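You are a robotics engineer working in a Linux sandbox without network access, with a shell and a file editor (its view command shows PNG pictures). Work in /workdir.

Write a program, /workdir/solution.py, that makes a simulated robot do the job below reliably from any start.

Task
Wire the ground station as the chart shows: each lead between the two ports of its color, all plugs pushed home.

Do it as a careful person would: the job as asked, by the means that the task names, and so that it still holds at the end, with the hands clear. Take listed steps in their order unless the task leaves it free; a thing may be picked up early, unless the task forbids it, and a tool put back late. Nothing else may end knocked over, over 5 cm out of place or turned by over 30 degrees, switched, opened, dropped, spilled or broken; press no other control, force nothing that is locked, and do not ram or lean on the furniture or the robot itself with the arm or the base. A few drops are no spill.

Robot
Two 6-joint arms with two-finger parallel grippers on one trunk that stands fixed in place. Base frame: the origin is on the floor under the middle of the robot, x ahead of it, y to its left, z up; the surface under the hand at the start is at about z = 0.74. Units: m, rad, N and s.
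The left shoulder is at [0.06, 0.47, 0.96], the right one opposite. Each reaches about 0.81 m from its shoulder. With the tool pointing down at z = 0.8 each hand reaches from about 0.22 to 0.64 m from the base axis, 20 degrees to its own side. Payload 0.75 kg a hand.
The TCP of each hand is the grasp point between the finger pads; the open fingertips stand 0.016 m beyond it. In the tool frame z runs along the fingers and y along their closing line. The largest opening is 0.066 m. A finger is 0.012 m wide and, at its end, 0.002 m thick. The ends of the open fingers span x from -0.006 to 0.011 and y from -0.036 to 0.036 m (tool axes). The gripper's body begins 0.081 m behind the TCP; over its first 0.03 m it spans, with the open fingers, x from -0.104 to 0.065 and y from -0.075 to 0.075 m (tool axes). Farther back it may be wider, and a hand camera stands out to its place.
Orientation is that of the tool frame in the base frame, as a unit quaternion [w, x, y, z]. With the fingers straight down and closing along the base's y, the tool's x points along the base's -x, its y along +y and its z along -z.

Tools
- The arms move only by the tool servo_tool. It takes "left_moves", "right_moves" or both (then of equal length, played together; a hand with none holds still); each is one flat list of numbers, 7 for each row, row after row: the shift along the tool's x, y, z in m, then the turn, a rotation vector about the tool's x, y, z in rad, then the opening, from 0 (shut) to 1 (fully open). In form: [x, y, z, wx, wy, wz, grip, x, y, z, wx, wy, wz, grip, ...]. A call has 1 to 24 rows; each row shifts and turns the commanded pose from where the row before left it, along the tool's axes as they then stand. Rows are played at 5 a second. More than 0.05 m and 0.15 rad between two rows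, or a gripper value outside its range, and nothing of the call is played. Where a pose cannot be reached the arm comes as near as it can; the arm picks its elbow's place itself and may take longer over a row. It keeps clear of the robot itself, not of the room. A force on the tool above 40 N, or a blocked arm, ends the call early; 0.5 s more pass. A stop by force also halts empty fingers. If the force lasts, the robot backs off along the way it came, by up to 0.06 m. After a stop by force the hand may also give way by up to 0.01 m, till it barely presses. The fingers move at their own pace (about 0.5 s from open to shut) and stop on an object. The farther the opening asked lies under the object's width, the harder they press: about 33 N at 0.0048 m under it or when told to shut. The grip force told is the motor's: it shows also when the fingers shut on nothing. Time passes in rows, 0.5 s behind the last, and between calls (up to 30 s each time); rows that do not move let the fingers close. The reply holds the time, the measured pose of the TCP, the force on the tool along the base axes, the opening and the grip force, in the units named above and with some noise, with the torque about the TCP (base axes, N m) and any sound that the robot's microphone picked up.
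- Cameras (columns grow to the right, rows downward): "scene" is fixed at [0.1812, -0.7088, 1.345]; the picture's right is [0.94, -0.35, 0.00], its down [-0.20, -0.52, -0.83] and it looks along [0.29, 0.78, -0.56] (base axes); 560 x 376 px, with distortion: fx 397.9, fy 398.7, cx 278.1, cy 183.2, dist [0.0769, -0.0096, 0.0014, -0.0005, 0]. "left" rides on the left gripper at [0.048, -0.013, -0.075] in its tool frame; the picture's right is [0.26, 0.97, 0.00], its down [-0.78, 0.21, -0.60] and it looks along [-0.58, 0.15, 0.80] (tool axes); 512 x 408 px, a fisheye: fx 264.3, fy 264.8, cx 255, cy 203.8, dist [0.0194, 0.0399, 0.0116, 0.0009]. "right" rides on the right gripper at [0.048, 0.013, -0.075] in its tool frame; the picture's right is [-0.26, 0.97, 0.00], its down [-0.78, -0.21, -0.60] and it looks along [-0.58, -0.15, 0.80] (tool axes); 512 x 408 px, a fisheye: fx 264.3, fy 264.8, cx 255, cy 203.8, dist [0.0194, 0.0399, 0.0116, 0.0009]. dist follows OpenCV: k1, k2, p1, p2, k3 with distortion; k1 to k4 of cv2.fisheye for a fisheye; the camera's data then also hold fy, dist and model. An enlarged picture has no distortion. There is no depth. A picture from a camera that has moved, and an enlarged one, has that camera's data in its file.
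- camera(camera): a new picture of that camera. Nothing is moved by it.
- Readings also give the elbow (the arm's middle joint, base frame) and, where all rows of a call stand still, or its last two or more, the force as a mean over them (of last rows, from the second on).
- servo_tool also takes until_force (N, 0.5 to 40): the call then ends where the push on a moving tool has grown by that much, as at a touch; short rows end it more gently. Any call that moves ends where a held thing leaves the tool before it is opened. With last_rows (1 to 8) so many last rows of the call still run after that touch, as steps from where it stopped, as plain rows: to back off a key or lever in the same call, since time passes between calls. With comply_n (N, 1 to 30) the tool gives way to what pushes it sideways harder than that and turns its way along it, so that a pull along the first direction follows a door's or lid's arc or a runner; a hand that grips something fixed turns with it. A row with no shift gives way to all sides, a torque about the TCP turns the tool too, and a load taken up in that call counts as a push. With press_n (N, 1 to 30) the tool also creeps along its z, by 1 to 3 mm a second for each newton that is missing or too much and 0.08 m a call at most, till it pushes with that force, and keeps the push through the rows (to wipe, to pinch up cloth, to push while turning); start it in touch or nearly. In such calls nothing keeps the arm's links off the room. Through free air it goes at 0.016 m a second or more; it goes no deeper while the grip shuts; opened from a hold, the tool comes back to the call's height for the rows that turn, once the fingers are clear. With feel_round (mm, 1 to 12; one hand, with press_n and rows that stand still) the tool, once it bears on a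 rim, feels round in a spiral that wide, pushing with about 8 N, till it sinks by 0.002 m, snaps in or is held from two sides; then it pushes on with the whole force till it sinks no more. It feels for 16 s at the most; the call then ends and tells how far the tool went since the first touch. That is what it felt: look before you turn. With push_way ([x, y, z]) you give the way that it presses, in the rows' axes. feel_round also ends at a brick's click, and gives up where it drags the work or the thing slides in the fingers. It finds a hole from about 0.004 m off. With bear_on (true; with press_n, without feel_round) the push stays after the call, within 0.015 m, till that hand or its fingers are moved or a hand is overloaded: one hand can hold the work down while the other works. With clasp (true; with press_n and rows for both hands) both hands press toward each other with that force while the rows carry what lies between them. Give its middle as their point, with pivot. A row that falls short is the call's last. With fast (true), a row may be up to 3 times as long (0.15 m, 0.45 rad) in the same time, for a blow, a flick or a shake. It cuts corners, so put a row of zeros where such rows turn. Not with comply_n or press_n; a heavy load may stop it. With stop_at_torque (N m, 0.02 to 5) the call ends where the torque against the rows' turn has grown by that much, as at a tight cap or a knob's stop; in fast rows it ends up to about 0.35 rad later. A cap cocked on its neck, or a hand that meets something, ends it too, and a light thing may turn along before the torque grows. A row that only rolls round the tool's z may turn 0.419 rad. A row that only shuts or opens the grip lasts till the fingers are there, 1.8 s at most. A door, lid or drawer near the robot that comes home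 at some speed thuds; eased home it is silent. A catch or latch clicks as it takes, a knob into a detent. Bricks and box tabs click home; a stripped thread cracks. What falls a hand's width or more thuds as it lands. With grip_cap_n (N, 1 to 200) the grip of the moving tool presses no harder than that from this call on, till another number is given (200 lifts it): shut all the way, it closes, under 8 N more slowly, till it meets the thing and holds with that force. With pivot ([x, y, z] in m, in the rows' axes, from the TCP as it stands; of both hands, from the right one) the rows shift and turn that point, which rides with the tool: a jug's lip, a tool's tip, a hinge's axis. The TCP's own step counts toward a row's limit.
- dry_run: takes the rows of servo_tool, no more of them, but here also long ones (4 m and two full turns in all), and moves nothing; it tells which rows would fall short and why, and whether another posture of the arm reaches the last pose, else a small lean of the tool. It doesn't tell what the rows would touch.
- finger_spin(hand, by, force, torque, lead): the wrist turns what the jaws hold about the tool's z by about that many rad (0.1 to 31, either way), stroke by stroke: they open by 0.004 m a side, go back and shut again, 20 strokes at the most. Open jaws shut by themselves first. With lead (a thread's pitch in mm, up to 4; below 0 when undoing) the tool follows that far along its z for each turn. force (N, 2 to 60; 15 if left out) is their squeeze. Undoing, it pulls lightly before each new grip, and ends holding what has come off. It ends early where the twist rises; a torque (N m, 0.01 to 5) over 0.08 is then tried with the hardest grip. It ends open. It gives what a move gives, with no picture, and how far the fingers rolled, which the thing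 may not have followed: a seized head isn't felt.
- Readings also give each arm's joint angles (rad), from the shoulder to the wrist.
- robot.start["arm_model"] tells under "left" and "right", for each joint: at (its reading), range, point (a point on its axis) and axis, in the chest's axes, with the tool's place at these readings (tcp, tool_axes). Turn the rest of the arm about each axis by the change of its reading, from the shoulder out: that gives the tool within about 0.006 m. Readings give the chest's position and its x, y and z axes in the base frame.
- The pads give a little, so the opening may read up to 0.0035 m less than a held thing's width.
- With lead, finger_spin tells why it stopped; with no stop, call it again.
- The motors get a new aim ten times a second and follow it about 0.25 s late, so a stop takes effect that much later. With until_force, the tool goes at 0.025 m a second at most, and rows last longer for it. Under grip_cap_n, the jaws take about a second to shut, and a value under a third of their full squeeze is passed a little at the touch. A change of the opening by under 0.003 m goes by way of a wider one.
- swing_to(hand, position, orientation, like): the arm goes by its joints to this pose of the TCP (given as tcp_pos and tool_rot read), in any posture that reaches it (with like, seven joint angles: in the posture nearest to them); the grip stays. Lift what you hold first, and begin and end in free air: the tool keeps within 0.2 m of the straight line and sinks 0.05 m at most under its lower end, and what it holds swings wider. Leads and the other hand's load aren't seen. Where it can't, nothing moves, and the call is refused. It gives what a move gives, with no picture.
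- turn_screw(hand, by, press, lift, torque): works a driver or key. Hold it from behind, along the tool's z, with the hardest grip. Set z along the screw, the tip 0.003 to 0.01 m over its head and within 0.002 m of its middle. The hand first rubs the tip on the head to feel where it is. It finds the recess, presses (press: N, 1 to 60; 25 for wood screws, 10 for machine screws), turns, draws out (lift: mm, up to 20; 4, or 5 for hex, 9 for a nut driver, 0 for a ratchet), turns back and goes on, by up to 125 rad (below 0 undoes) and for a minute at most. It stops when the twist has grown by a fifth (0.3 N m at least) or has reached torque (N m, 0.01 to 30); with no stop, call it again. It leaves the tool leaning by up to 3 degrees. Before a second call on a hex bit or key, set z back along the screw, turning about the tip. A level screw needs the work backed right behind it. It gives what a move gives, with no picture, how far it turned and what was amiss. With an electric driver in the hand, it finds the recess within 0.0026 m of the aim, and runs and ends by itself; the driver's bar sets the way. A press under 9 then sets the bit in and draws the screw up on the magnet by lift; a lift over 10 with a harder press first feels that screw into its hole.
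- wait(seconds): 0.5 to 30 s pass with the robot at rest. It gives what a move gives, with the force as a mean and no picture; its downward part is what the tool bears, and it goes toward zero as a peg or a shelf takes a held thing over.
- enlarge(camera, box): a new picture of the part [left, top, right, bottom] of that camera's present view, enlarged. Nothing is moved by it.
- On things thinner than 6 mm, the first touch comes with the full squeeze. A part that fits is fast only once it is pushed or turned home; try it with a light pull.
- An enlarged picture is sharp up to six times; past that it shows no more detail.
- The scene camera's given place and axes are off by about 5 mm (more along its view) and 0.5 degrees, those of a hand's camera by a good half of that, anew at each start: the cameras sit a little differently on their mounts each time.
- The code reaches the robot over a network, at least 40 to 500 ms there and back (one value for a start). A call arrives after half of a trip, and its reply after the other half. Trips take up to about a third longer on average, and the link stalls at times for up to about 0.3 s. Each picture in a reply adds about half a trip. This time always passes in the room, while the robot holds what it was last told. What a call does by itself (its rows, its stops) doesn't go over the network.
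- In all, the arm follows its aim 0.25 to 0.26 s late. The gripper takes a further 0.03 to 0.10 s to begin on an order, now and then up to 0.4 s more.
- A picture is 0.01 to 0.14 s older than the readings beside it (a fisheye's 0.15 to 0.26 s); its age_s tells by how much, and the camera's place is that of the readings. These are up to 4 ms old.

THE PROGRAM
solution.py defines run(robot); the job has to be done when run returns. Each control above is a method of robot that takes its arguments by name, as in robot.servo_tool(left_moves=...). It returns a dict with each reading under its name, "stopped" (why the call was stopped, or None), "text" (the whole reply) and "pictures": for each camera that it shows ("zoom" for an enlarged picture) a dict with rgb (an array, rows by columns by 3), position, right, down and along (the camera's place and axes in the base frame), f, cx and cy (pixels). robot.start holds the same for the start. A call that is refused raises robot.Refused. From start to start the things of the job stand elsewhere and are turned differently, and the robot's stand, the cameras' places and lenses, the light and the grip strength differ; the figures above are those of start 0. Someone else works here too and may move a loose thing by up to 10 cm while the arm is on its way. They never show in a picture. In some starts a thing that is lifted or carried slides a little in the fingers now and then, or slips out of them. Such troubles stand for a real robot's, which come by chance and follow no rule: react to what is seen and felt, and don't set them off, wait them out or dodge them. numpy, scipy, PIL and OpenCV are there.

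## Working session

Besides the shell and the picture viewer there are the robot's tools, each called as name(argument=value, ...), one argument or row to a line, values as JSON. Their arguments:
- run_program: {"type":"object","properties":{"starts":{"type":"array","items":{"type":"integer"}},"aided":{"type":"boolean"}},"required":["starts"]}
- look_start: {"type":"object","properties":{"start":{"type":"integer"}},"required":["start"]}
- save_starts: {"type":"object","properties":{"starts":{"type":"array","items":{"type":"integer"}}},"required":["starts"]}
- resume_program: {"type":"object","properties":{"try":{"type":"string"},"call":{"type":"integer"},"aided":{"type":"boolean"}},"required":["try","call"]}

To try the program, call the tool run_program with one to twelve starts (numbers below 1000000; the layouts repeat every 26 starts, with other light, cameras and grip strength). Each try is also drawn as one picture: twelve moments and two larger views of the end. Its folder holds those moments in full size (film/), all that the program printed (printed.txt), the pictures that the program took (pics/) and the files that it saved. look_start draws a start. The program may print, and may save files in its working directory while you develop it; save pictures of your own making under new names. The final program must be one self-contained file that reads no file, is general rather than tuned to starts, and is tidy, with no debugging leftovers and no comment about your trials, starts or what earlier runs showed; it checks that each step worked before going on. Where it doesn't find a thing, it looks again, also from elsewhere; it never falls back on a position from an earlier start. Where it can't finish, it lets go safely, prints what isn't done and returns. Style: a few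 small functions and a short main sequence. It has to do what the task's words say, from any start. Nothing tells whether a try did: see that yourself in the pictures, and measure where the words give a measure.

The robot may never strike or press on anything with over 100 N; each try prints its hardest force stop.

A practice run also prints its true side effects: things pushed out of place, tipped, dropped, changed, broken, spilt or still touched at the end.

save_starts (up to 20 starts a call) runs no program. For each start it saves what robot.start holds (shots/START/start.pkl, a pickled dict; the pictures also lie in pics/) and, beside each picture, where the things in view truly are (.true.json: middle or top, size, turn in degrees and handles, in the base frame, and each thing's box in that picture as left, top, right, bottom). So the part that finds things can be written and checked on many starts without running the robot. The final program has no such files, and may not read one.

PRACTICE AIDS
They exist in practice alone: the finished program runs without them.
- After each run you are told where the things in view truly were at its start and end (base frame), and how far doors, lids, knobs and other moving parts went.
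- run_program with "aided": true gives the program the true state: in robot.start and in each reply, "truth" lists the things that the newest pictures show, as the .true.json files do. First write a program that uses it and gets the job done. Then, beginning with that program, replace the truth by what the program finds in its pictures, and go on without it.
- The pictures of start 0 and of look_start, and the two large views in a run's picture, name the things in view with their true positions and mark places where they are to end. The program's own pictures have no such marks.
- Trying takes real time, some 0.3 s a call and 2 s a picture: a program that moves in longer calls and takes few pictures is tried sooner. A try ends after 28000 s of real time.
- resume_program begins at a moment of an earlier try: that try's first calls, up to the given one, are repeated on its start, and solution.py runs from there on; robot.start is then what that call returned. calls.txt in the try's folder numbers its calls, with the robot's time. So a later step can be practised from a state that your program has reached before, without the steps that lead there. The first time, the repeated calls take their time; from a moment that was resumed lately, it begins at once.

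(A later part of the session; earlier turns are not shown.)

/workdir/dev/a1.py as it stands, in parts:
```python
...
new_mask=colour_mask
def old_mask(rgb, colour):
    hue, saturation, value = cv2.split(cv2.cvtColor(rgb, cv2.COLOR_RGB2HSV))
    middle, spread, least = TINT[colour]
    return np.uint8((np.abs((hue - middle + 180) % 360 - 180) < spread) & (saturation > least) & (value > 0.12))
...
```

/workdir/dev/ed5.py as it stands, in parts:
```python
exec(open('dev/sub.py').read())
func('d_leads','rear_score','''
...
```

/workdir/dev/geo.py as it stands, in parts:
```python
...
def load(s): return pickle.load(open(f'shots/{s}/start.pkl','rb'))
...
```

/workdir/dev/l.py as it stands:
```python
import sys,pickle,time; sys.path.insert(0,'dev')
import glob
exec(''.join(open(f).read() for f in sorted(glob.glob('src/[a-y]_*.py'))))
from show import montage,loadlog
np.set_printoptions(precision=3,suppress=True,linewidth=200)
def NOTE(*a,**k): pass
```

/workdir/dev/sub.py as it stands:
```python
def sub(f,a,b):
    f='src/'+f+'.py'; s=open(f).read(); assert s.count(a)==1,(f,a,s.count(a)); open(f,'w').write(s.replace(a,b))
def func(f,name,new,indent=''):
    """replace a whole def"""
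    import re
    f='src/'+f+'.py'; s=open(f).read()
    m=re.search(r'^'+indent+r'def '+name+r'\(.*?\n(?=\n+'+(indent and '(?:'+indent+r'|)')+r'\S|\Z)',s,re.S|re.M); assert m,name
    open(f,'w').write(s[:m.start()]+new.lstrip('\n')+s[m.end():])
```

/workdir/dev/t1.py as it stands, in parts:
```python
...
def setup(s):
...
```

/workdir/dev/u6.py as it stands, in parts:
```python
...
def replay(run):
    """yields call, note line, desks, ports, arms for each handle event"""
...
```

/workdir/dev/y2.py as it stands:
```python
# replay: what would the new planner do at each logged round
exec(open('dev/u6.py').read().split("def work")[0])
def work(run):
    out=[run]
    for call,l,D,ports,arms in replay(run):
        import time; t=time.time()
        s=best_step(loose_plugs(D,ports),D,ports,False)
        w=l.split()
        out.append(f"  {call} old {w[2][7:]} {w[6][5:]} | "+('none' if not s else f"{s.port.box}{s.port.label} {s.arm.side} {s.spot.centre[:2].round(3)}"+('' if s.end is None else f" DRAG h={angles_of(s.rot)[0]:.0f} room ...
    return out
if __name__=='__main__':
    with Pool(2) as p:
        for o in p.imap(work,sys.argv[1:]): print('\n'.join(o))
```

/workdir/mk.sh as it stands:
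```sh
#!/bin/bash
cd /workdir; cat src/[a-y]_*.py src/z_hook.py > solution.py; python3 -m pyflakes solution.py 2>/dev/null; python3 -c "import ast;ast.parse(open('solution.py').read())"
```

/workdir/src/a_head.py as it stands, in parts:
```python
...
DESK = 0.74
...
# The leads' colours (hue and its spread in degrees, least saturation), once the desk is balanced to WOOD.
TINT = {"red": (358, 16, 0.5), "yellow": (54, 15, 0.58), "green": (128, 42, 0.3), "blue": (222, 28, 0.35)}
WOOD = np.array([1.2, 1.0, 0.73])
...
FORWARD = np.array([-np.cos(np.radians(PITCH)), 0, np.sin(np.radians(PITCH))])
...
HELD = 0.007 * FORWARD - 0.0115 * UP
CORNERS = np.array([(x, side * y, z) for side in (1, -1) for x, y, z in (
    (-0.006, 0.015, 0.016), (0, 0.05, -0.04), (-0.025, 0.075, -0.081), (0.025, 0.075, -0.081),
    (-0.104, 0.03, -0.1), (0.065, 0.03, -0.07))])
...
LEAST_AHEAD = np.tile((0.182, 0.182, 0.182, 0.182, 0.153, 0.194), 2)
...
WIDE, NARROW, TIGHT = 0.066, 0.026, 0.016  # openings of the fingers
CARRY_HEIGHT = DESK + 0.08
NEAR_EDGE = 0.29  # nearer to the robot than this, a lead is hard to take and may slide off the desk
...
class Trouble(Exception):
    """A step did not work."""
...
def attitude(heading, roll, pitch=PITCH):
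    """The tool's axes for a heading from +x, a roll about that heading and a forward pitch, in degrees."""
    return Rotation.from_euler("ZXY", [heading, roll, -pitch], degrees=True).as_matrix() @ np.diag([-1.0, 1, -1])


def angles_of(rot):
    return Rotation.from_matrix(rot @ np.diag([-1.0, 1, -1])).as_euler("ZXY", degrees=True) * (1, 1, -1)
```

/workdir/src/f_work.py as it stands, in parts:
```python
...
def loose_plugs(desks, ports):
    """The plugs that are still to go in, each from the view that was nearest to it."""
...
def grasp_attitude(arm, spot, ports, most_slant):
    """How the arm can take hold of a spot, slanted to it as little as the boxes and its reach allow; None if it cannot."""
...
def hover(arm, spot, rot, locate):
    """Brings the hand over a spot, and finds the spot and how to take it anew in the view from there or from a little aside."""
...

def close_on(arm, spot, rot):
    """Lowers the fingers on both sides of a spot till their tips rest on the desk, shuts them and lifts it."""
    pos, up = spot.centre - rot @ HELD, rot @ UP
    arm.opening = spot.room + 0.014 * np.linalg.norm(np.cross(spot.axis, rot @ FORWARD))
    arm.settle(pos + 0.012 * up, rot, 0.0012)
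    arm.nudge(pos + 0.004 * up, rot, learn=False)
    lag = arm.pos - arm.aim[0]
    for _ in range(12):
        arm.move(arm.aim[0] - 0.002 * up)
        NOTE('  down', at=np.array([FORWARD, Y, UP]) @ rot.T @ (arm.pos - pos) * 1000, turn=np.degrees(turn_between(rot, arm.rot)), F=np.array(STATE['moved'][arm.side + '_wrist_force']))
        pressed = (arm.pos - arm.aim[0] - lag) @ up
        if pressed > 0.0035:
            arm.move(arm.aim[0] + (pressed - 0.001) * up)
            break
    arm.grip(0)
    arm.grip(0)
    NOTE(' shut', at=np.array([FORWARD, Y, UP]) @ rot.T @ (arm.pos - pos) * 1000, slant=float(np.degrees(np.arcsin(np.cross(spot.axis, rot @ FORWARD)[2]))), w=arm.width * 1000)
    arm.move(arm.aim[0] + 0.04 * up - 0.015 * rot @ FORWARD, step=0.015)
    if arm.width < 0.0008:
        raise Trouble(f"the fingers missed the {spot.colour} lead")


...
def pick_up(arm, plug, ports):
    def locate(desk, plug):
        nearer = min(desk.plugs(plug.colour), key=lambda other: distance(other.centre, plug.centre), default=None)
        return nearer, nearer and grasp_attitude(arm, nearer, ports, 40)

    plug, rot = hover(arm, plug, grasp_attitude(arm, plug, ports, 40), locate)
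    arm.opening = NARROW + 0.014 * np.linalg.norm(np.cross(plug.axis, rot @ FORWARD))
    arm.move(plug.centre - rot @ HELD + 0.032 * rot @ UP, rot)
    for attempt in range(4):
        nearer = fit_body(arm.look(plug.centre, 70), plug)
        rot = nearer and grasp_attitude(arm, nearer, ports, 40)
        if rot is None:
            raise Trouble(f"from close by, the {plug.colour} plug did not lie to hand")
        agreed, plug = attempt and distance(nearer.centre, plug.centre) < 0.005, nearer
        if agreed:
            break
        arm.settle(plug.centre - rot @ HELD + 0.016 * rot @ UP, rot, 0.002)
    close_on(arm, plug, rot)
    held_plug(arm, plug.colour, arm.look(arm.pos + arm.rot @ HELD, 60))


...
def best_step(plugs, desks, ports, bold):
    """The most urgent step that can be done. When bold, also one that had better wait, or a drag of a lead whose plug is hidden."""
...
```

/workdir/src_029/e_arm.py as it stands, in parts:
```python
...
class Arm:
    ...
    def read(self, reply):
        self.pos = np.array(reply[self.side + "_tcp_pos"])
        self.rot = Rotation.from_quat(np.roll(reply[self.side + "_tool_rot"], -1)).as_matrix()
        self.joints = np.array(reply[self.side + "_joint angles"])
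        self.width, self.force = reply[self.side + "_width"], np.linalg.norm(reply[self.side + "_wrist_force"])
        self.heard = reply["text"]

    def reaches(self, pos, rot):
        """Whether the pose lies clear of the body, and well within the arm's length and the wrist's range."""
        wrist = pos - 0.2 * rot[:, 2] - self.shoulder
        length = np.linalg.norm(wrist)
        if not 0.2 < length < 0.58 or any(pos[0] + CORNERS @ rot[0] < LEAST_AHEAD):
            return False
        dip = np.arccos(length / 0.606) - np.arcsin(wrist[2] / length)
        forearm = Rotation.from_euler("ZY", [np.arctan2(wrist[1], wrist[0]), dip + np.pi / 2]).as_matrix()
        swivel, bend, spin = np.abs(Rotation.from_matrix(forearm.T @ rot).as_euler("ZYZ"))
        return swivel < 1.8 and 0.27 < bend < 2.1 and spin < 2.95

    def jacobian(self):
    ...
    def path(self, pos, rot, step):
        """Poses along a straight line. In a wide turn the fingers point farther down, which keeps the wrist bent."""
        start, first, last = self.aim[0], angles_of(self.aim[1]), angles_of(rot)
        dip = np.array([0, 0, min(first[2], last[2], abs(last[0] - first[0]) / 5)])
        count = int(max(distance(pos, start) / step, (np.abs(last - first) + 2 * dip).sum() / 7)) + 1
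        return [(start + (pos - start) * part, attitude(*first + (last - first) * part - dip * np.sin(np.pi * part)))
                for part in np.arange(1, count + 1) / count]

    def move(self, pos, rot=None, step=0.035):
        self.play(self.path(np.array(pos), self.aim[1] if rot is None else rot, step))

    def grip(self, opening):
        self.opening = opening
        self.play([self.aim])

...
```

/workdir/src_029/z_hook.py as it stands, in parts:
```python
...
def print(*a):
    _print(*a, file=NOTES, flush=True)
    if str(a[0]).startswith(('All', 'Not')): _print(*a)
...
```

View /workdir/v/g1.png

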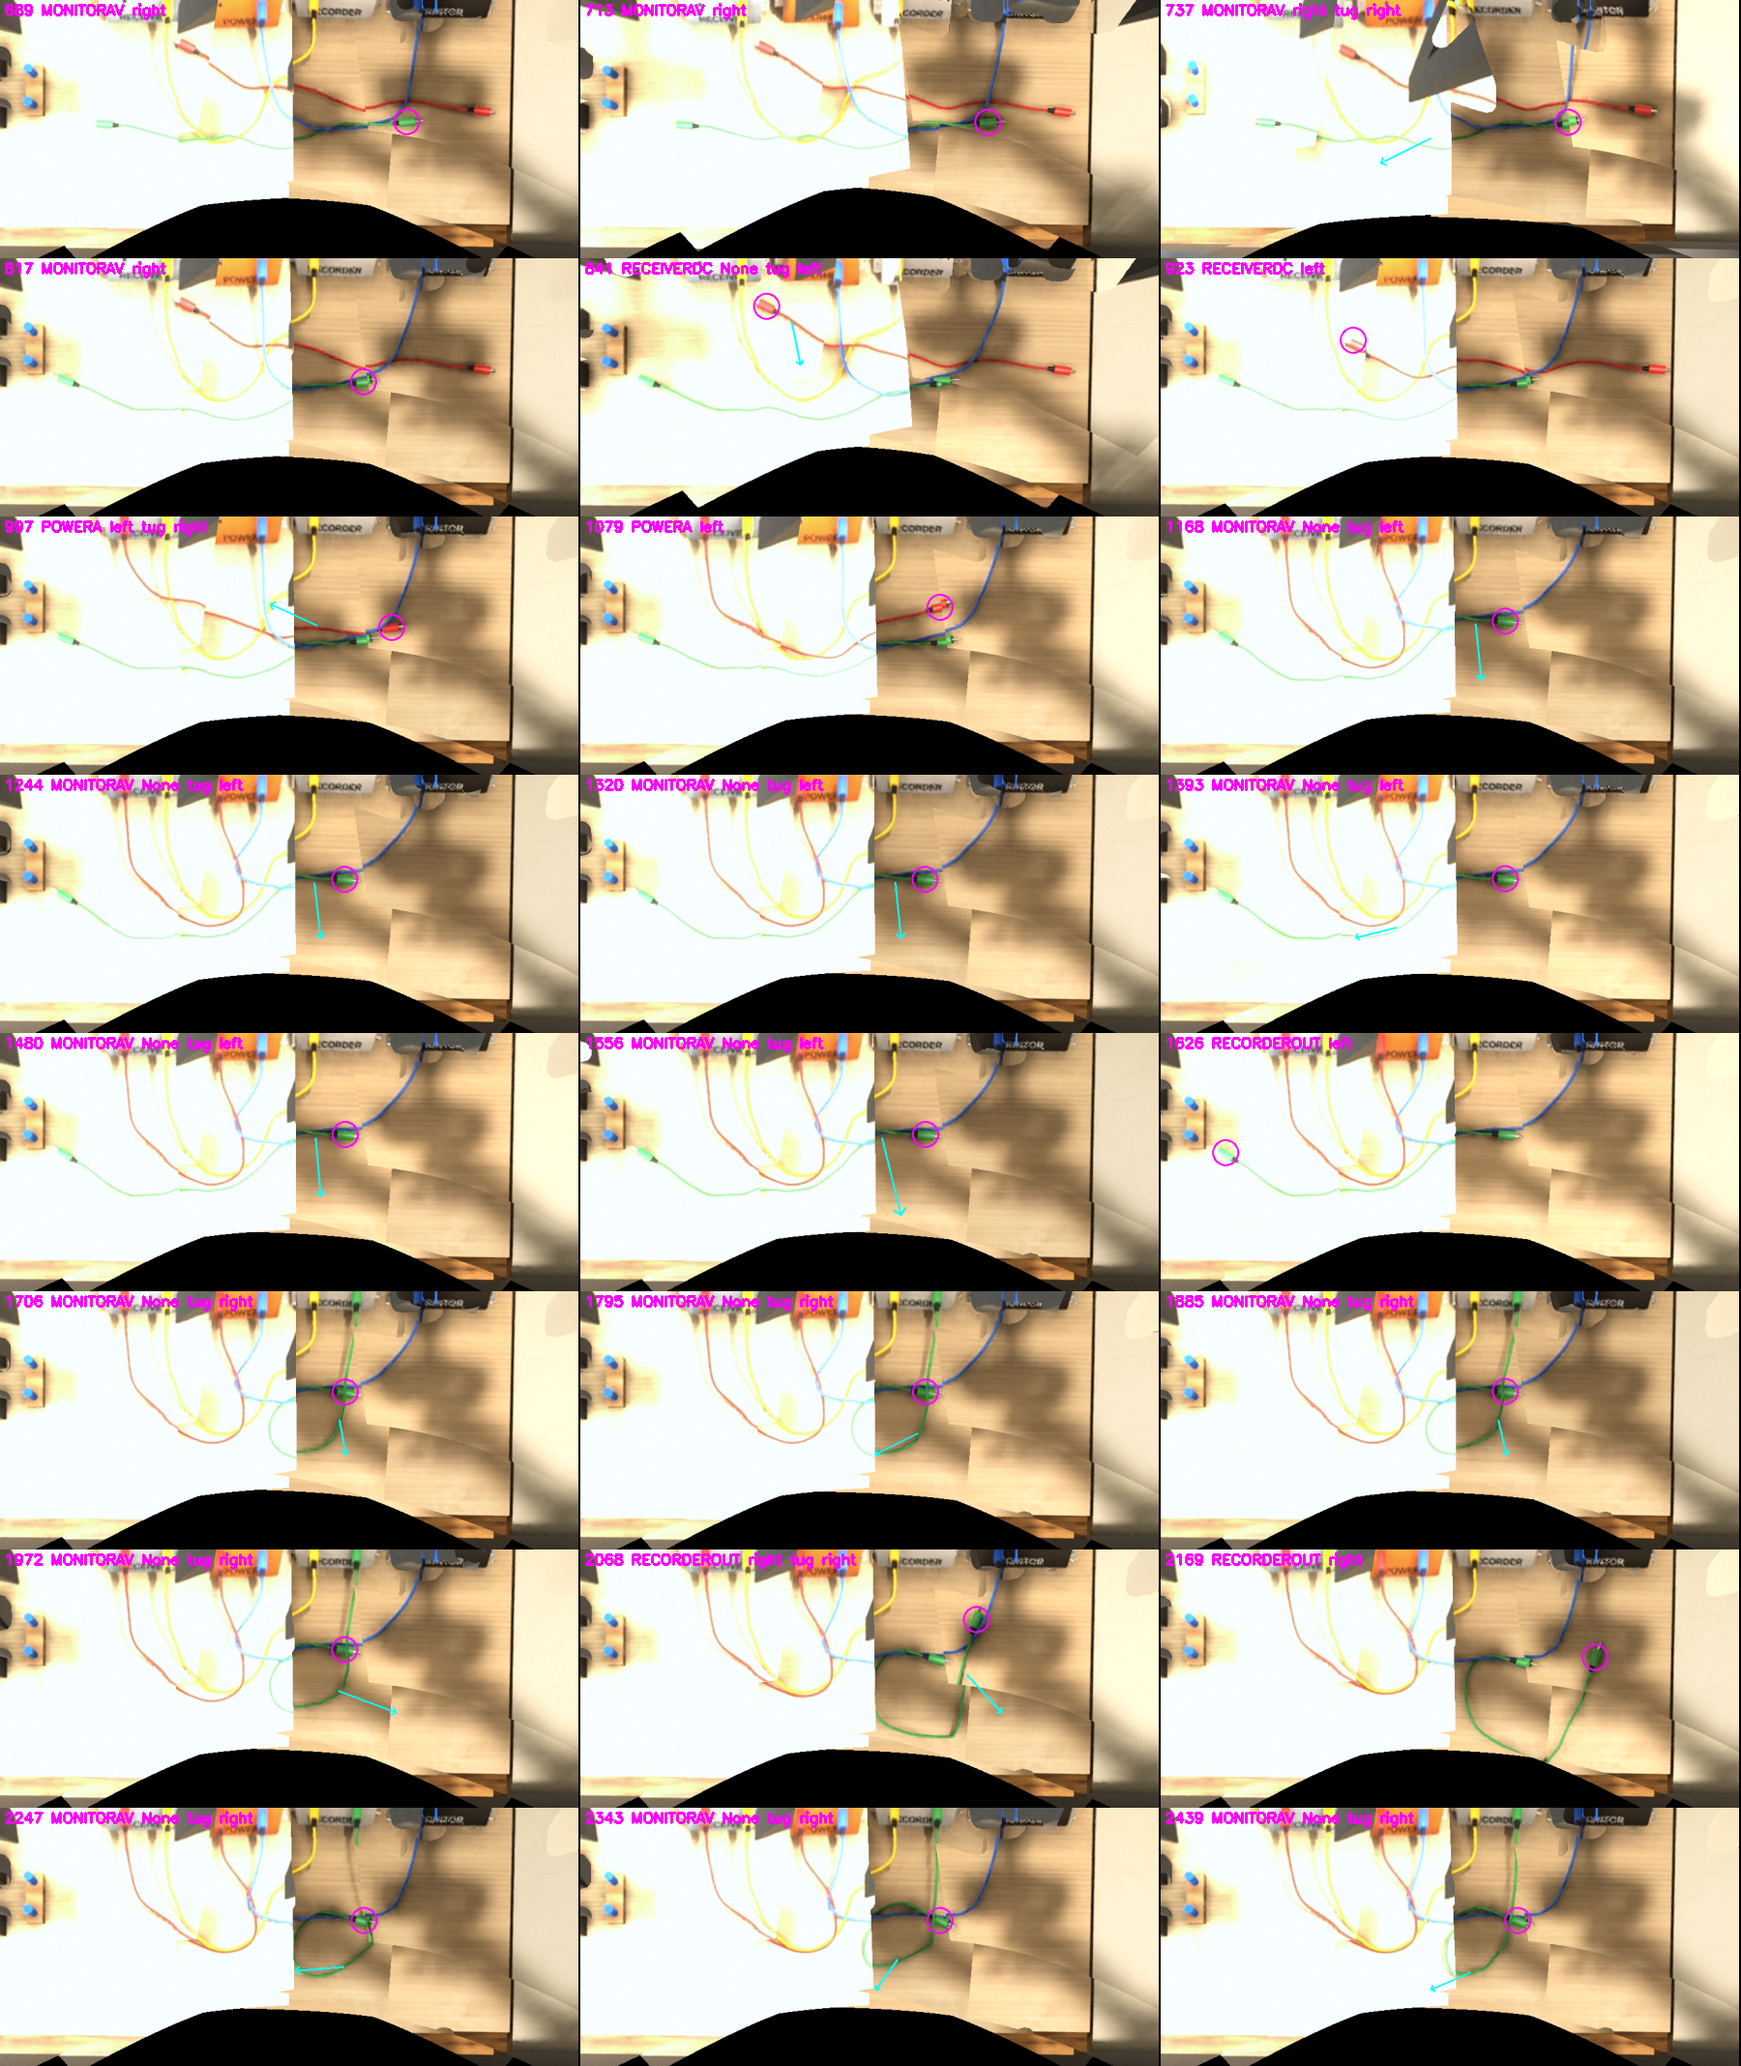

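View /workdir/v/g.png

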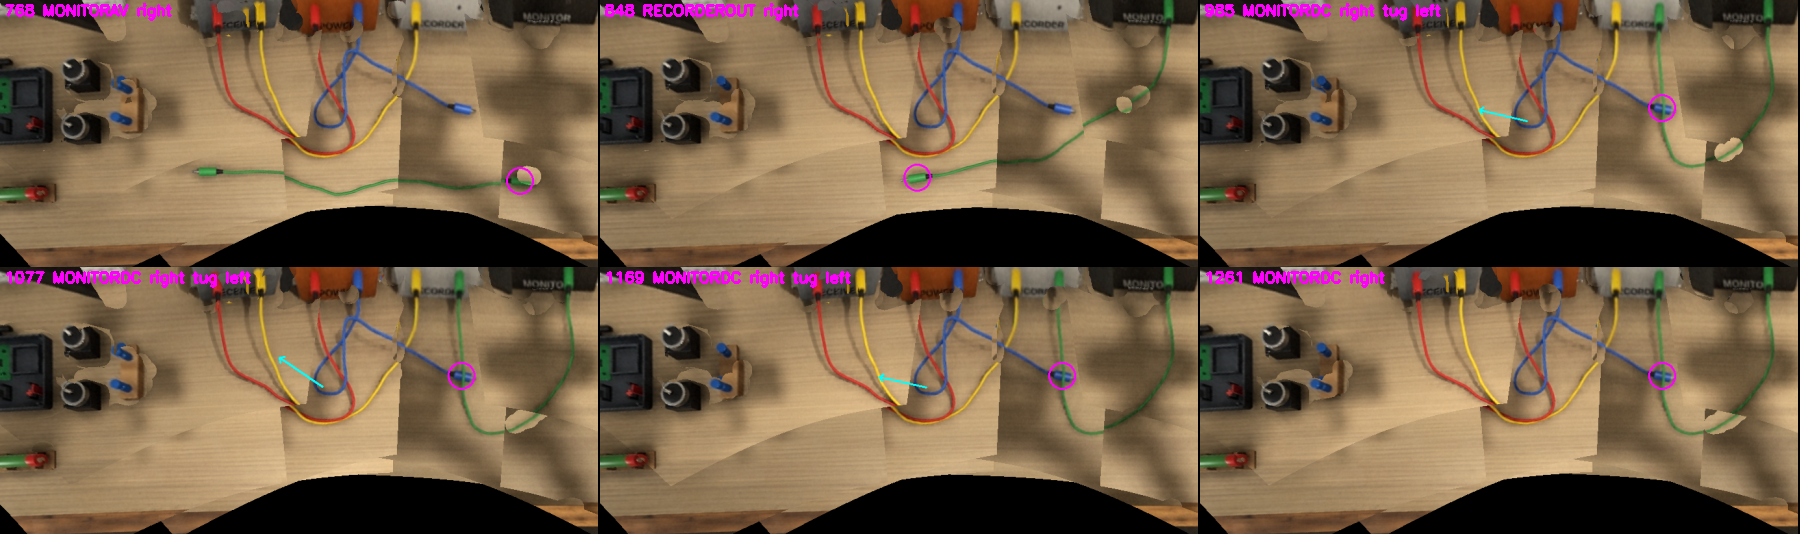

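```bash
cd /workdir && python3 - <<'E'
import pickle,glob
d=pickle.load(open(sorted(glob.glob('shots/*/start.pkl'))[0],'rb'))
print(d['arm_model']['left']['range'], d['arm_model']['right']['range'])
E
cat > dev/a5.py <<'E'
exec(open('dev/u6.py').read().split("def work")[0])
def angles(arm,pos,rot):
    wrist = pos - 0.2 * rot[:, 2] - arm.shoulder
    length = np.linalg.norm(wrist)
    dip = np.arccos(min(1,length / 0.606)) - np.arcsin(wrist[2] / length)
    forearm = Rotation.from_euler("ZY", [np.arctan2(wrist[1], wrist[0]), dip + np.pi / 2]).as_matrix()
    return np.r_[length,Rotation.from_matrix(forearm.T @ rot).as_euler("ZYZ"),min(pos[0] + CORNERS @ rot[0] - LEAST_AHEAD)]
arms,ports,T,off=setup(0)
rows=[]
for run in sys.argv[1:]:
    log=pickle.load(open(f'runs/{run}/log.pkl','rb')); lines=open(f'runs/{run}/notes.txt').read().split('\n')
    for i,l in enumerate(lines):
        w=l.split()
        if len(w)>1 and w[1]=='shut' or 'out of reach' in l:
            call=int([x for x in lines[:i+1] if x.split()[:1] and x.split()[0].isdigit()][-1].split()[0])
            nxt=[x for x in lines[i+1:] if x.split()[:1] and x.split()[0].isdigit()]
            hi=call if w[1]=='shut' else int(nxt[0].split()[0]) if nxt else 99999
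            E=[e for e in log if e['call']<=hi and e['tag'] in('pick_up','drag','hover')]
            if not E: continue
            e=E[-1]; a=angles(arms[e['side']=='right'],e['pos'],e['rot'])
            rows.append((abs(a[3]),run,e['call'],e['tag'],e['side'],e['pos'],angles_of(e['rot']).round(),a,'OUT' if w[1]!='shut' else ''))
rows.sort(key=lambda r:-r[0])
for k,r in enumerate(rows):
    if r[0]>2.8 or r[-1]: print(*r[1:])
E
python3 dev/a5.py $(cd runs; ls -d 026_* 027_* 028_* 029_* 031_*)
```

```text
[[-3.05433, 3.05433], [-1.81514, 1.22173], [0.0, 0.0], [0.03491, 3.10669], [-3.05433, 3.05433], [-1.8326, 2.19911], [-3.05433, 3.05433]] [[-3.05433, 3.05433], [-1.81514, 1.22173], [0.0, 0.0], [0.03491, 3.10669], [-3.05433, 3.05433], [-1.8326, 2.19911], [-3.05433, 3.05433]]
031_start59 569 pick_up left [0.321 0.184 0.774] [114.  -1.  32.] [ 0.488  0.147  1.447 -2.958  0.078] 
027_start113 642 pick_up left [0.258 0.175 0.77 ] [103.  -1.  32.] [ 0.456  0.157  1.35  -2.951  0.007] 
026_start76 802 pick_up right [ 0.254 -0.24   0.773] [-106.    0.   35.] [ 0.409 -0.184  1.275  2.946  0.007] 
027_start113 724 pick_up right [ 0.277 -0.218  0.771] [-108.    1.   30.] [ 0.428 -0.17   1.257  2.937  0.029] 
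031_start178 1405 drag left [0.323 0.125 0.781] [111.  -0.  30.] [ 0.53   0.119  1.56  -2.937  0.077] 
026_start75 711 pick_up right [ 0.271 -0.146  0.771] [-102.    1.   31.] [ 0.485 -0.164  1.418  2.929  0.018] 
027_start112 601 pick_up right [ 0.251 -0.308  0.773] [-109.    0.   32.] [ 0.346 -0.226  1.091  2.929  0.004] 
028_start124 788 pick_up left [0.26  0.203 0.775] [104.  -0.  32.] [ 0.433  0.164  1.301 -2.927  0.011] 
031_start33 303 drag left [0.353 0.103 0.779] [113.   0.  30.] [ 0.566  0.115  1.702 -2.927  0.109] 
031_start205 738 pick_up right [ 0.276 -0.155  0.769] [-103.   -0.   33.] [ 0.486 -0.159  1.443  2.915  0.026] 
029_start179 678 pick_up right [ 0.315 -0.161  0.771] [-108.    0.   31.] [ 0.498 -0.156  1.456  2.905  0.068] 
029_start137 443 drag left [0.348 0.194 0.781] [115.  -0.  29.] [ 0.491  0.146  1.429 -2.902  0.105] 
029_start162 790 pick_up left [0.297 0.261 0.771] [110.  -0.  34.] [ 0.419  0.217  1.276 -2.899  0.053] 
027_start108 582 pick_up left [0.304 0.185 0.771] [105.  -1.  31.] [ 0.471  0.188  1.371 -2.892  0.054] 
029_start162 632 pick_up left [0.303 0.218 0.77 ] [107.  -1.  29.] [ 0.437  0.199  1.25  -2.888  0.053] 
026_start49 710 pick_up right [ 0.317 -0.163  0.77 ] [-107.   -0.   30.] [ 0.495 -0.159  1.428  2.886  0.069] 
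028_start130 1005 pick_up right [ 0.259 -0.175  0.767] [-95.   1.  31.] [ 0.448 -0.222  1.294  2.88   0.002] 
027_start107 733 drag left [0.311 0.14  0.779] [105.  -0.  30.] [ 0.508  0.16   1.48  -2.879  0.061] 
031_start182 1061 pick_up left [0.309 0.186 0.772] [105.  -1.  30.] [ 0.47   0.195  1.357 -2.876  0.059] 
029_start156 1013 pick_up right [ 0.258 -0.176  0.767] [-96.   1.  30.] [ 0.446 -0.209  1.283  2.875  0.002] 
031_start163 1172 pick_up left [0.339 0.222 0.776] [113.  -0.  31.] [ 0.469  0.185  1.381 -2.873  0.096] 
027_start104 920 pick_up right [ 0.258 -0.176  0.767] [-95.   1.  30.] [ 0.445 -0.213  1.281  2.871  0.002] 
031_start192 398 pick_up right [ 0.313 -0.103  0.775] [-102.    1.   32.] [ 0.545 -0.172  1.622  2.868  0.061] 
031_start182 1141 pick_up right [ 0.258 -0.175  0.769] [-96.   0.  30.] [ 0.447 -0.2    1.289  2.864  0.003] 
026_start100 765 drag right [ 0.323 -0.059  0.783] [-103.   -0.   29.] [ 0.581 -0.137  1.775  2.863  0.072] 
029_start178 384 pick_up left [0.31  0.251 0.77 ] [109.  -0.  30.] [ 0.422  0.217  1.227 -2.862  0.062] 
029_start189 1126 drag left [0.328 0.232 0.784] [110.  -1.  30.] [ 0.447  0.202  1.311 -2.857  0.081] 
028_start152 502 pick_up left [0.31  0.253 0.775] [106.  -1.  29.] [ 0.416  0.243  1.206 -2.856  0.059] 
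026_start71 742 pick_up left [0.293 0.178 0.774] [99. -1. 31.] [ 0.464  0.218  1.343 -2.844  0.039] 
031_start178 518 pick_up left [0.311 0.253 0.771] [107.  -0.  30.] [ 0.421  0.232  1.225 -2.843  0.062] 
031_start59 968 drag left [0.347 0.14  0.782] [106.  -0.  30.] [ 0.528  0.172  1.542 -2.837  0.098] OUT
026_start36 326 pick_up right [ 0.334 -0.109  0.774] [-103.    0.   32.] [ 0.55  -0.181  1.635  2.835  0.083] 
028_start152 846 drag right [ 0.305 -0.07   0.785] [-99.  -0.  29.] [ 0.56  -0.16   1.664  2.834  0.052] 
029_start137 1002 pick_up left [0.358 0.139 0.797] [108.   0.  29.] [ 0.537  0.164  1.598 -2.834  0.111] OUT
026_start100 514 pick_up left [0.308 0.257 0.769] [106.  -0.  30.] [ 0.414  0.236  1.192 -2.833  0.059] 
026_start44 513 pick_up left [0.321 0.192 0.772] [103.  -0.  31.] [ 0.474  0.219  1.376 -2.825  0.07 ] 
029_start174 274 pick_up left [0.322 0.192 0.77 ] [103.  -0.  32.] [ 0.477  0.224  1.389 -2.824  0.071] 
028_start121 841 pick_up right [ 0.264 -0.172  0.774] [-92.   1.  31.] [ 0.451 -0.238  1.304  2.82   0.007] 
031_start33 438 pick_up left [0.363 0.226 0.772] [111.   0.  32.] [ 0.484  0.217  1.41  -2.818  0.119] 
028_start121 435 pick_up right [ 0.314 -0.145  0.772] [-99.   1.  30.] [ 0.502 -0.213  1.434  2.817  0.06 ] 
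026_start76 403 pick_up left [0.303 0.341 0.775] [105.  -1.  33.] [ 0.358  0.361  1.1   -2.815  0.054] 
027_start106 755 pick_up left [0.318 0.187 0.773] [100.  -0.  32.] [ 0.476  0.237  1.384 -2.809  0.065] 
028_start136 779 pick_up right [ 0.284 -0.168  0.78 ] [-92.   1.  36.] [ 0.476 -0.282  1.443  2.806  0.026] 
031_start214 885 pick_up right [ 0.282 -0.172  0.778] [-92.   0.  36.] [ 0.474 -0.271  1.442  2.806  0.026] 
029_start162 866 pick_up right [ 0.284 -0.169  0.779] [-92.   1.  35.] [ 0.475 -0.271  1.433  2.806  0.027] 
027_start105 543 pick_up left [0.324 0.207 0.772] [103.  -0.  29.] [ 0.457  0.22   1.29  -2.805  0.072] 
027_start109 745 pick_up right [ 0.273 -0.138  0.772] [-89.   2.  30.] [ 0.479 -0.256  1.357  2.803  0.013] 
028_start120 936 pick_up left [0.295 0.215 0.774] [96. -1. 32.] [ 0.434  0.279  1.265 -2.802  0.039] 
027_start110 1019 pick_up right [ 0.284 -0.172  0.778] [-92.   1.  35.] [ 0.471 -0.279  1.414  2.802  0.026] 
029_start189 2327 hover right [ 0.314 -0.209  0.851] [149.   0.  30.] [ 0.405  0.501  1.202 -2.307  0.11 ] OUT
029_start189 1959 drag right [ 0.284 -0.164  0.801] [147.   0.  31.] [ 0.399  0.602  1.025 -2.267  0.077] OUT
029_start189 2077 hover right [ 0.309 -0.203  0.846] [141.   0.  31.] [ 0.391  0.567  1.115 -2.23   0.095] OUT
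029_start189 2585 drag right [ 0.28  -0.182  0.781] [ 5.  0. 30.] [ 0.302 -1.143  0.502  2.1   -0.008] OUT
029_start189 2585 drag right [ 0.28  -0.182  0.781] [ 5.  0. 30.] [ 0.302 -1.143  0.502  2.1   -0.008] OUT
029_start189 2585 drag right [ 0.28  -0.182  0.781] [ 5.  0. 30.] [ 0.302 -1.143  0.502  2.1   -0.008] OUT
029_start189 2450 drag right [ 0.278 -0.175  0.778] [-3. -1. 30.] [ 0.324 -0.993  0.605  2.094 -0.008] OUT
029_start189 2450 drag right [ 0.278 -0.175  0.778] [-3. -1. 30.] [ 0.324 -0.993  0.605  2.094 -0.008] OUT
029_start189 2450 drag right [ 0.278 -0.175  0.778] [-3. -1. 30.] [ 0.324 -0.993  0.605  2.094 -0.008] OUT
029_start189 2450 drag right [ 0.278 -0.175  0.778] [-3. -1. 30.] [ 0.324 -0.993  0.605  2.094 -0.008] OUT
029_start189 2200 drag right [ 0.281 -0.164  0.778] [-5. -0. 30.] [ 0.338 -0.942  0.635  2.075 -0.006] OUT
029_start163 1847 drag left [0.305 0.054 0.779] [-138.   -0.   29.] [ 0.474 -0.621  0.988  1.945  0.086] OUT
029_start163 1847 drag left [0.305 0.054 0.779] [-138.   -0.   29.] [ 0.474 -0.621  0.988  1.945  0.086] OUT
029_start163 1847 drag left [0.305 0.054 0.779] [-138.   -0.   29.] [ 0.474 -0.621  0.988  1.945  0.086] OUT
028_start125 117 drag left [0.486 0.095 0.778] [49.  0. 30.] [ 0.577  0.519  1.376 -1.878  0.207] OUT
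029_start137 1599 pick_up left [ 0.333 -0.04   0.789] [-142.   -1.   28.] [ 0.574 -0.514  1.309  1.71   0.119] OUT
029_start163 1438 hover right [0.44  0.    0.848] [-10.  -0.  30.] [ 0.567 -0.53   1.181  1.388  0.151] OUT
031_start59 1040 drag left [0.397 0.11  0.787] [-76.   0.  31.] [ 0.406 -0.858  0.408  1.375  0.127] OUT
031_start59 1040 drag left [0.397 0.11  0.787] [-76.   0.  31.] [ 0.406 -0.858  0.408  1.375  0.127] OUT
031_start59 1243 drag left [0.4   0.105 0.777] [-66.  -0.  30.] [ 0.406 -0.749  0.302  1.089  0.125] OUT
031_start59 1243 drag left [0.4   0.105 0.777] [-66.  -0.  30.] [ 0.406 -0.749  0.302  1.089  0.125] OUT
```

```bash
cd /workdir && cat > dev/a6.py <<'E'
exec(open('dev/a5.py').read().split("arms,ports,T,off=setup(0)")[0])
for call,l,D,ports,arms in replay(sys.argv[1]):
    if str(call) in sys.argv[2:]:
        s=best_step(loose_plugs(D,ports),D,ports,False); arm=s.arm
        rot=s.rot if s.rot is not None else grasp_attitude(arm,s.spot,ports,40)
        pos=s.spot.centre-rot@HELD
        print(call,s.spot.centre,np.degrees(np.arctan2(s.spot.axis[1],s.spot.axis[0])),angles_of(rot),angles(arm,pos,rot),'hover',angles(arm,pos-0.1*rot[:,2],rot),arm.reaches(pos-0.1*rot[:,2],rot))
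        arm.aim=(np.array([0.29, 0.3 * arm.sign, DESK + 0.23]), attitude(0, 0, 0))
        for p,r in arm.path(pos-0.1*rot[:,2] if arm.reaches(pos-0.1*rot[:,2],rot) else pos+0.06*Z,rot,0.035)[::3]: print('    ',p,angles_of(r),angles(arm,p,r))
E
python3 dev/a6.py 031_start59 1114 1316; sed -n '1113,1120p;959,985p' runs/031_start59/calls.txt
```

```text
1114 [0.3   0.174 0.746] 149.35421201375596 [149.354   0.     30.   ] [ 0.484 -0.141  1.374  2.926  0.102] hover [ 0.534 -0.126  1.697  2.906  0.145] True
     [0.292 0.294 0.965] [5.744 0.    1.154] [ 0.354  0.015  1.228 -0.763  0.029]
     [0.299 0.276 0.951] [22.978  0.     4.615] [ 0.356  0.08   1.158 -1.16   0.028]
     [0.306 0.258 0.936] [40.211  0.     8.077] [ 0.366  0.155  1.14  -1.564  0.036]
     [0.313 0.24  0.922] [57.444  0.    11.538] [ 0.384  0.21   1.175 -1.941  0.045]
     [0.319 0.222 0.907] [74.677  0.    15.   ] [ 0.411  0.225  1.255 -2.271  0.053]
     [0.326 0.204 0.893] [91.91   0.    18.462] [ 0.442  0.197  1.362 -2.557  0.069]
     [0.333 0.186 0.878] [109.143   0.     21.923] [ 0.474  0.134  1.48  -2.814  0.082]
     [0.34  0.169 0.864] [126.377   0.     25.385] [ 0.504  0.04   1.592 -3.056  0.104]
     [0.346 0.151 0.849] [143.61    0.     28.846] [ 0.528 -0.081  1.678  2.986  0.134]
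1316 [0.304 0.155 0.746] 157.7049733830006 [147.705   0.     30.   ] [ 0.502 -0.138  1.427  2.922  0.104] hover [ 0.552 -0.127  1.76   2.9    0.146] True
     [0.292 0.293 0.965] [5.681 0.    1.154] [ 0.355  0.015  1.228 -0.764  0.029]
     [0.3   0.273 0.951] [22.724  0.     4.615] [ 0.358  0.08   1.159 -1.162  0.029]
     [0.307 0.253 0.936] [39.767  0.     8.077] [ 0.37   0.155  1.142 -1.565  0.037]
     [0.314 0.232 0.922] [56.81   0.    11.538] [ 0.39   0.209  1.181 -1.94   0.047]
     [0.321 0.212 0.907] [73.852  0.    15.   ] [ 0.419  0.224  1.266 -2.268  0.055]
     [0.328 0.192 0.893] [90.895  0.    18.462] [ 0.452  0.197  1.38  -2.552  0.071]
     [0.336 0.171 0.878] [107.938   0.     21.923] [ 0.486  0.135  1.508 -2.808  0.084]
     [0.343 0.151 0.864] [124.981   0.     25.385] [ 0.519  0.041  1.632 -3.052  0.106]
     [0.35  0.131 0.849] [142.024   0.     28.846] [ 0.545 -0.08   1.735  2.984  0.135]
959 973.3 s servo_tool
960 978.7 s servo_tool
961 979.5 s servo_tool
962 979.6 s camera
963 980.9 s servo_tool
964 981.8 s servo_tool
965 981.9 s camera
966 982.7 s servo_tool
967 983.5 s servo_tool
968 983.6 s camera
969 985.5 s servo_tool
970 986.3 s servo_tool
971 987.5 s servo_tool
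972 988.5 s servo_tool
973 993.5 s servo_tool
974 995.4 s servo_tool
975 996.8 s servo_tool
976 997.6 s servo_tool
977 997.7 s enlarge
978 998.8 s servo_tool
979 999.9 s servo_tool
980 1001.3 s servo_tool
981 1002.1 s servo_tool
982 1002.2 s enlarge
983 1003.4 s servo_tool
984 1004.8 s servo_tool
985 1006.2 s servo_tool
1113 1139.3 s servo_tool
1114 1141.3 s servo_tool
1115 1146.6 s servo_tool
1116 1147.4 s servo_tool
1117 1148.2 s servo_tool
1118 1149.0 s servo_tool
1119 1154.0 s servo_tool
1120 1155.8 s servo_tool
```

```bash
cd /workdir && cp -r src src_031 && python3 - <<'E'
exec(open('dev/sub.py').read())
sub('e_arm',"""        swivel, bend, spin = np.abs(Rotation.from_matrix(forearm.T @ rot).as_euler("ZYZ"))
        return swivel < 1.8 and 0.27 < bend < 2.1 and spin < 2.95
""","""        swivel, bend, spin = Rotation.from_matrix(forearm.T @ rot).as_euler("ZYZ")
        spin = np.unwrap([-np.radians(angles_of(rot)[0]), spin])[1]
        return abs(swivel) < 1.8 and 0.27 < bend < 2.1 and abs(spin) < 2.95
""")
sub('a_head','"blue": (222, 28, 0.35)','"blue": (214, 36, 0.35)')
sub('a_head',"CARRY_HEIGHT = DESK","ONE_PLUG = 0.01145  # shut on a plug and nothing else, the fingers read less than this\nCARRY_HEIGHT = DESK")
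sub('f_work','def close_on(arm, spot, rot):','def close_on(arm, spot, rot, widest=WIDE):')
sub('f_work',"""    arm.move(arm.aim[0] + 0.04 * up - 0.015 * rot @ FORWARD, step=0.015)
""","""    if arm.width > widest:
        arm.grip(spot.room)
        raise Trouble(f"the fingers caught more than the {spot.colour} lead")
    arm.move(arm.aim[0] + 0.04 * up - 0.015 * rot @ FORWARD, step=0.015)
""")
sub('f_work',"""    plug, rot = hover(arm, plug, grasp_attitude(arm, plug, ports, 40), locate)
""","""    widest = ONE_PLUG if plug.port.tries < 7 else WIDE
    plug, rot = hover(arm, plug, grasp_attitude(arm, plug, ports, 40), locate)
""")
sub('f_work',"    close_on(arm, plug, rot)\n","    close_on(arm, plug, rot, widest)\n")
E
./mk.sh; sed -i 's/^def old_mask(rgb, colour):/OLD=dict(TINT,blue=(222,28,0.35))\ndef old_mask(rgb, colour):/; s/    middle, spread, least = TINT\[colour\]/    middle, spread, least = OLD[colour]/; s/d.masks\[.yellow.\]/d.masks["blue"]/' dev/a1.py; python3 dev/a1.py 031_start178 027_start117 027_start118 028_start121 029_start162 028_start144 031_start59 031_start196 031_start205 031_start33; python3 dev/y2.py 031_start59 031_start178 | cut -c1-120
```

```text
031_start178 over old/new [102   0  13] [139   0  14] hover [4 0 0] [6 0 0]
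027_start117 over old/new [91  0 42] [94  0 42] hover [20  0  3] [22  0  3]
027_start118 over old/new [114   0  48] [119   0  48] hover [23  0  3] [23  0  3]
028_start121 over old/new [135   0  47] [135   0  47] hover [18  0  2] [18  0  2]
029_start162 over old/new [148   2  38] [149   6  38] hover [23  0  1] [23  0  1]
028_start144 over old/new [158   0  50] [158   0  50] hover [26  0  2] [26  0  2]
031_start59 over old/new [152   0  33] [152   0  33] hover [18  1  1] [18  1  1]
031_start196 over old/new [124   0  49] [124   0  49] hover [19  0  1] [19  0  1]
031_start205 over old/new [111   3  40] [111   3  40] hover [17  0  4] [17  0  4]
031_start33 over old/new [129   0  25] [129   0  25] hover [19  0  4] [19  0  4]
031_start59
  101 old red RECEIVERDC | RECEIVERDC left [0.473 0.228] DRAG h=68 room=0.026 -> [0.39 0.2 ] 1.4s
  155 old red RECEIVERDC | RECEIVERDC left [0.396 0.275] 0.1s
  179 old red RECEIVERDC | RECEIVERAV left [0.4   0.216] 0.1s
  203 old red RECEIVERDC | RECEIVERDC left [0.397 0.271] 0.1s
  278 old red POWERA | POWERA left [0.42  0.136] DRAG h=74 room=0.026 -> [0.36 0.24] 0.6s
  339 old red POWERA | RECEIVERAV left [0.401 0.214] 0.1s
  398 old red POWERA | RECEIVERAV left [0.393 0.25 ] 0.1s
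  477 old blue MONITORDC | MONITORDC right [ 0.412 -0.143] 0.1s
  557 old yellow RECEIVERAV | RECEIVERAV left [0.316 0.182] 0.1s
  633 old yellow RECEIVERAV | RECEIVERAV left [0.379 0.267] 0.1s
  713 old yellow RECORDERIN | RECORDERIN right [ 0.467 -0.107] DRAG h=61 room=0.026 -> [ 0.39 -0.  ] 0.5s
  793 old yellow RECORDERIN | RECORDERIN right [ 0.415 -0.051] DRAG h=18 room=0.026 -> [0.42 0.08] 0.8s
  872 old yellow RECORDERIN | RECORDERIN left [0.335 0.031] 0.1s
  959 old blue POWERB | POWERB left [0.343 0.148] DRAG h=107 room=0.026 -> [0.33 0.08] 1.1s
  1028 old blue POWERB | POWERB left [0.342 0.148] DRAG h=107 room=0.026 -> [0.33 0.08] 1.0s
  1114 old blue POWERB | POWERB left [0.339 0.148] DRAG h=111 room=0.026 -> [0.42 0.16] 1.0s
  1174 old blue POWERB | POWERB left [0.339 0.147] DRAG h=109 room=0.026 -> [0.33 0.08] 1.6s
  1234 old blue POWERB | POWERB left [0.338 0.148] DRAG h=110 room=0.026 -> [0.33 0.08] 1.2s
  1316 old blue POWERB | POWERB left [0.35  0.131] DRAG h=109 room=0.026 -> [0.42 0.16] 0.8s
  1376 old blue POWERB | POWERB left [0.349 0.131] DRAG h=109 room=0.026 -> [0.42 0.16] 1.0s
  1436 old blue POWERB | POWERB left [0.345 0.134] DRAG h=111 room=0.026 -> [0.42 0.16] 0.8s
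  1517 old blue POWERB | POWERB left [0.292 0.066] 0.1s
  1594 old green MONITORAV | MONITORAV right [ 0.273 -0.166] 0.0s
  1680 old green RECORDEROUT | RECORDEROUT right [0.265 0.115] 0.0s
031_start178
  101 old yellow RECEIVERAV | RECEIVERAV left [0.436 0.252] 0.1s
  125 old yellow RECEIVERAV | RECEIVERAV left [0.434 0.252] 0.1s
  149 old yellow RECEIVERAV | RECEIVERAV left [0.428 0.25 ] 0.2s
  230 old yellow RECORDERIN | RECORDERIN right [ 0.443 -0.166] 0.1s
  254 old yellow RECORDERIN | RECORDERIN right [ 0.442 -0.166] 0.1s
  332 old blue MONITORDC | MONITORDC right [ 0.393 -0.131] 0.1s
  356 old blue MONITORDC | MONITORDC right [ 0.392 -0.131] 0.1s
  380 old blue MONITORDC | MONITORDC right [ 0.391 -0.134] 0.1s
  457 old green MONITORAV | POWERB left [0.312 0.248] 0.1s
  481 old blue POWERB | POWERB left [0.311 0.25 ] 0.1s
  505 old blue POWERB | POWERB left [0.308 0.249] 0.1s
  584 old green MONITORAV | MONITORAV right [ 0.366 -0.138] 0.1s
  608 old green MONITORAV | MONITORAV right [0.339 0.081] DRAG h=79 room=0.026 -> [0.27 0.12] 0.7s
  632 old green MONITORAV | MONITORAV right [ 0.364 -0.141] 0.1s
  692 old green MONITORAV | MONITORAV right [ 0.366 -0.137] 0.1s
  716 old green MONITORAV | MONITORAV right [0.34  0.083] DRAG h=78 room=0.026 -> [0.27 0.12] 0.6s
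  740 old green MONITORAV | MONITORAV right [ 0.364 -0.141] 0.1s
  820 old green MONITORAV | MONITORAV right [ 0.363 -0.068] 0.0s
  844 old red RECEIVERDC | RECEIVERDC left [0.457 0.172] DRAG h=55 room=0.026 -> [0.39 0.16] 1.0s
  926 old red RECEIVERDC | RECEIVERDC left [0.429 0.205] 0.1s
  1000 old red POWERA | POWERA right [0.386 0.006] DRAG h=85 room=0.026 -> [0.42 0.08] 0.4s
  1082 old red POWERA | POWERA left [ 0.415 -0.062] 0.1s
  1171 old green MONITORAV | MONITORAV left [0.305 0.218] DRAG h=-88 room=0.026 -> [0.3  0.28] 0.4s
  1247 old green MONITORAV | MONITORAV left [0.305 0.218] DRAG h=-87 room=0.026 -> [0.3  0.28] 0.4s
  1323 old green MONITORAV | MONITORAV left [0.305 0.212] DRAG h=-92 room=0.026 -> [0.33 0.28] 0.4s
  1396 old green MONITORAV | MONITORAV left [0.317 0.135] DRAG h=-82 room=0.026 -> [0.3 0.2] 0.4s
  1483 old green MONITORAV | MONITORAV left [0.311 0.217] DRAG h=-88 room=0.026 -> [0.3  0.28] 0.3s
  1559 old green MONITORAV | MONITORAV left [0.311 0.214] DRAG h=-87 room=0.026 -> [0.3  0.28] 0.4s
  1629 old green RECORDEROUT | MONITORAV left [0.31  0.219] DRAG h=97 room=0.026 -> [0.3  0.28] 0.4s
  1709 old green MONITORAV | MONITORAV right [ 0.349 -0.028] DRAG h=-16 room=0.026 -> [ 0.3 -0. ] 0.5s
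  1798 old green MONITORAV | MONITORAV right [ 0.346 -0.033] DRAG h=-15 room=0.026 -> [ 0.3 -0. ] 0.6s
  1888 old green MONITORAV | MONITORAV right [ 0.356 -0.027] DRAG h=-15 room=0.026 -> [ 0.3  -0.04] 0.6s
  1975 old green MONITORAV | MONITORAV right [ 0.353 -0.039] DRAG h=-15 room=0.026 -> [ 0.3  -0.04] 0.5s
  2071 old green RECORDEROUT | RECORDEROUT right [ 0.36  -0.105] DRAG h=-11 room=0.026 -> [ 0.3  -0.16] 1.1s
  2172 old green RECORDEROUT | RECORDEROUT right [ 0.388 -0.181] 0.0s
  2250 old green MONITORAV | MONITORAV right [ 0.308 -0.039] DRAG h=125 room=0.026 -> [0.3  0.04] 0.5s
  2346 old green MONITORAV | MONITORAV right [ 0.323 -0.011] DRAG h=117 room=0.026 -> [0.3  0.04] 0.5s
  2442 old green MONITORAV | MONITORAV right [ 0.34  -0.036] DRAG h=-31 room=0.026 -> [ 0.3 -0. ] 0.4s
```

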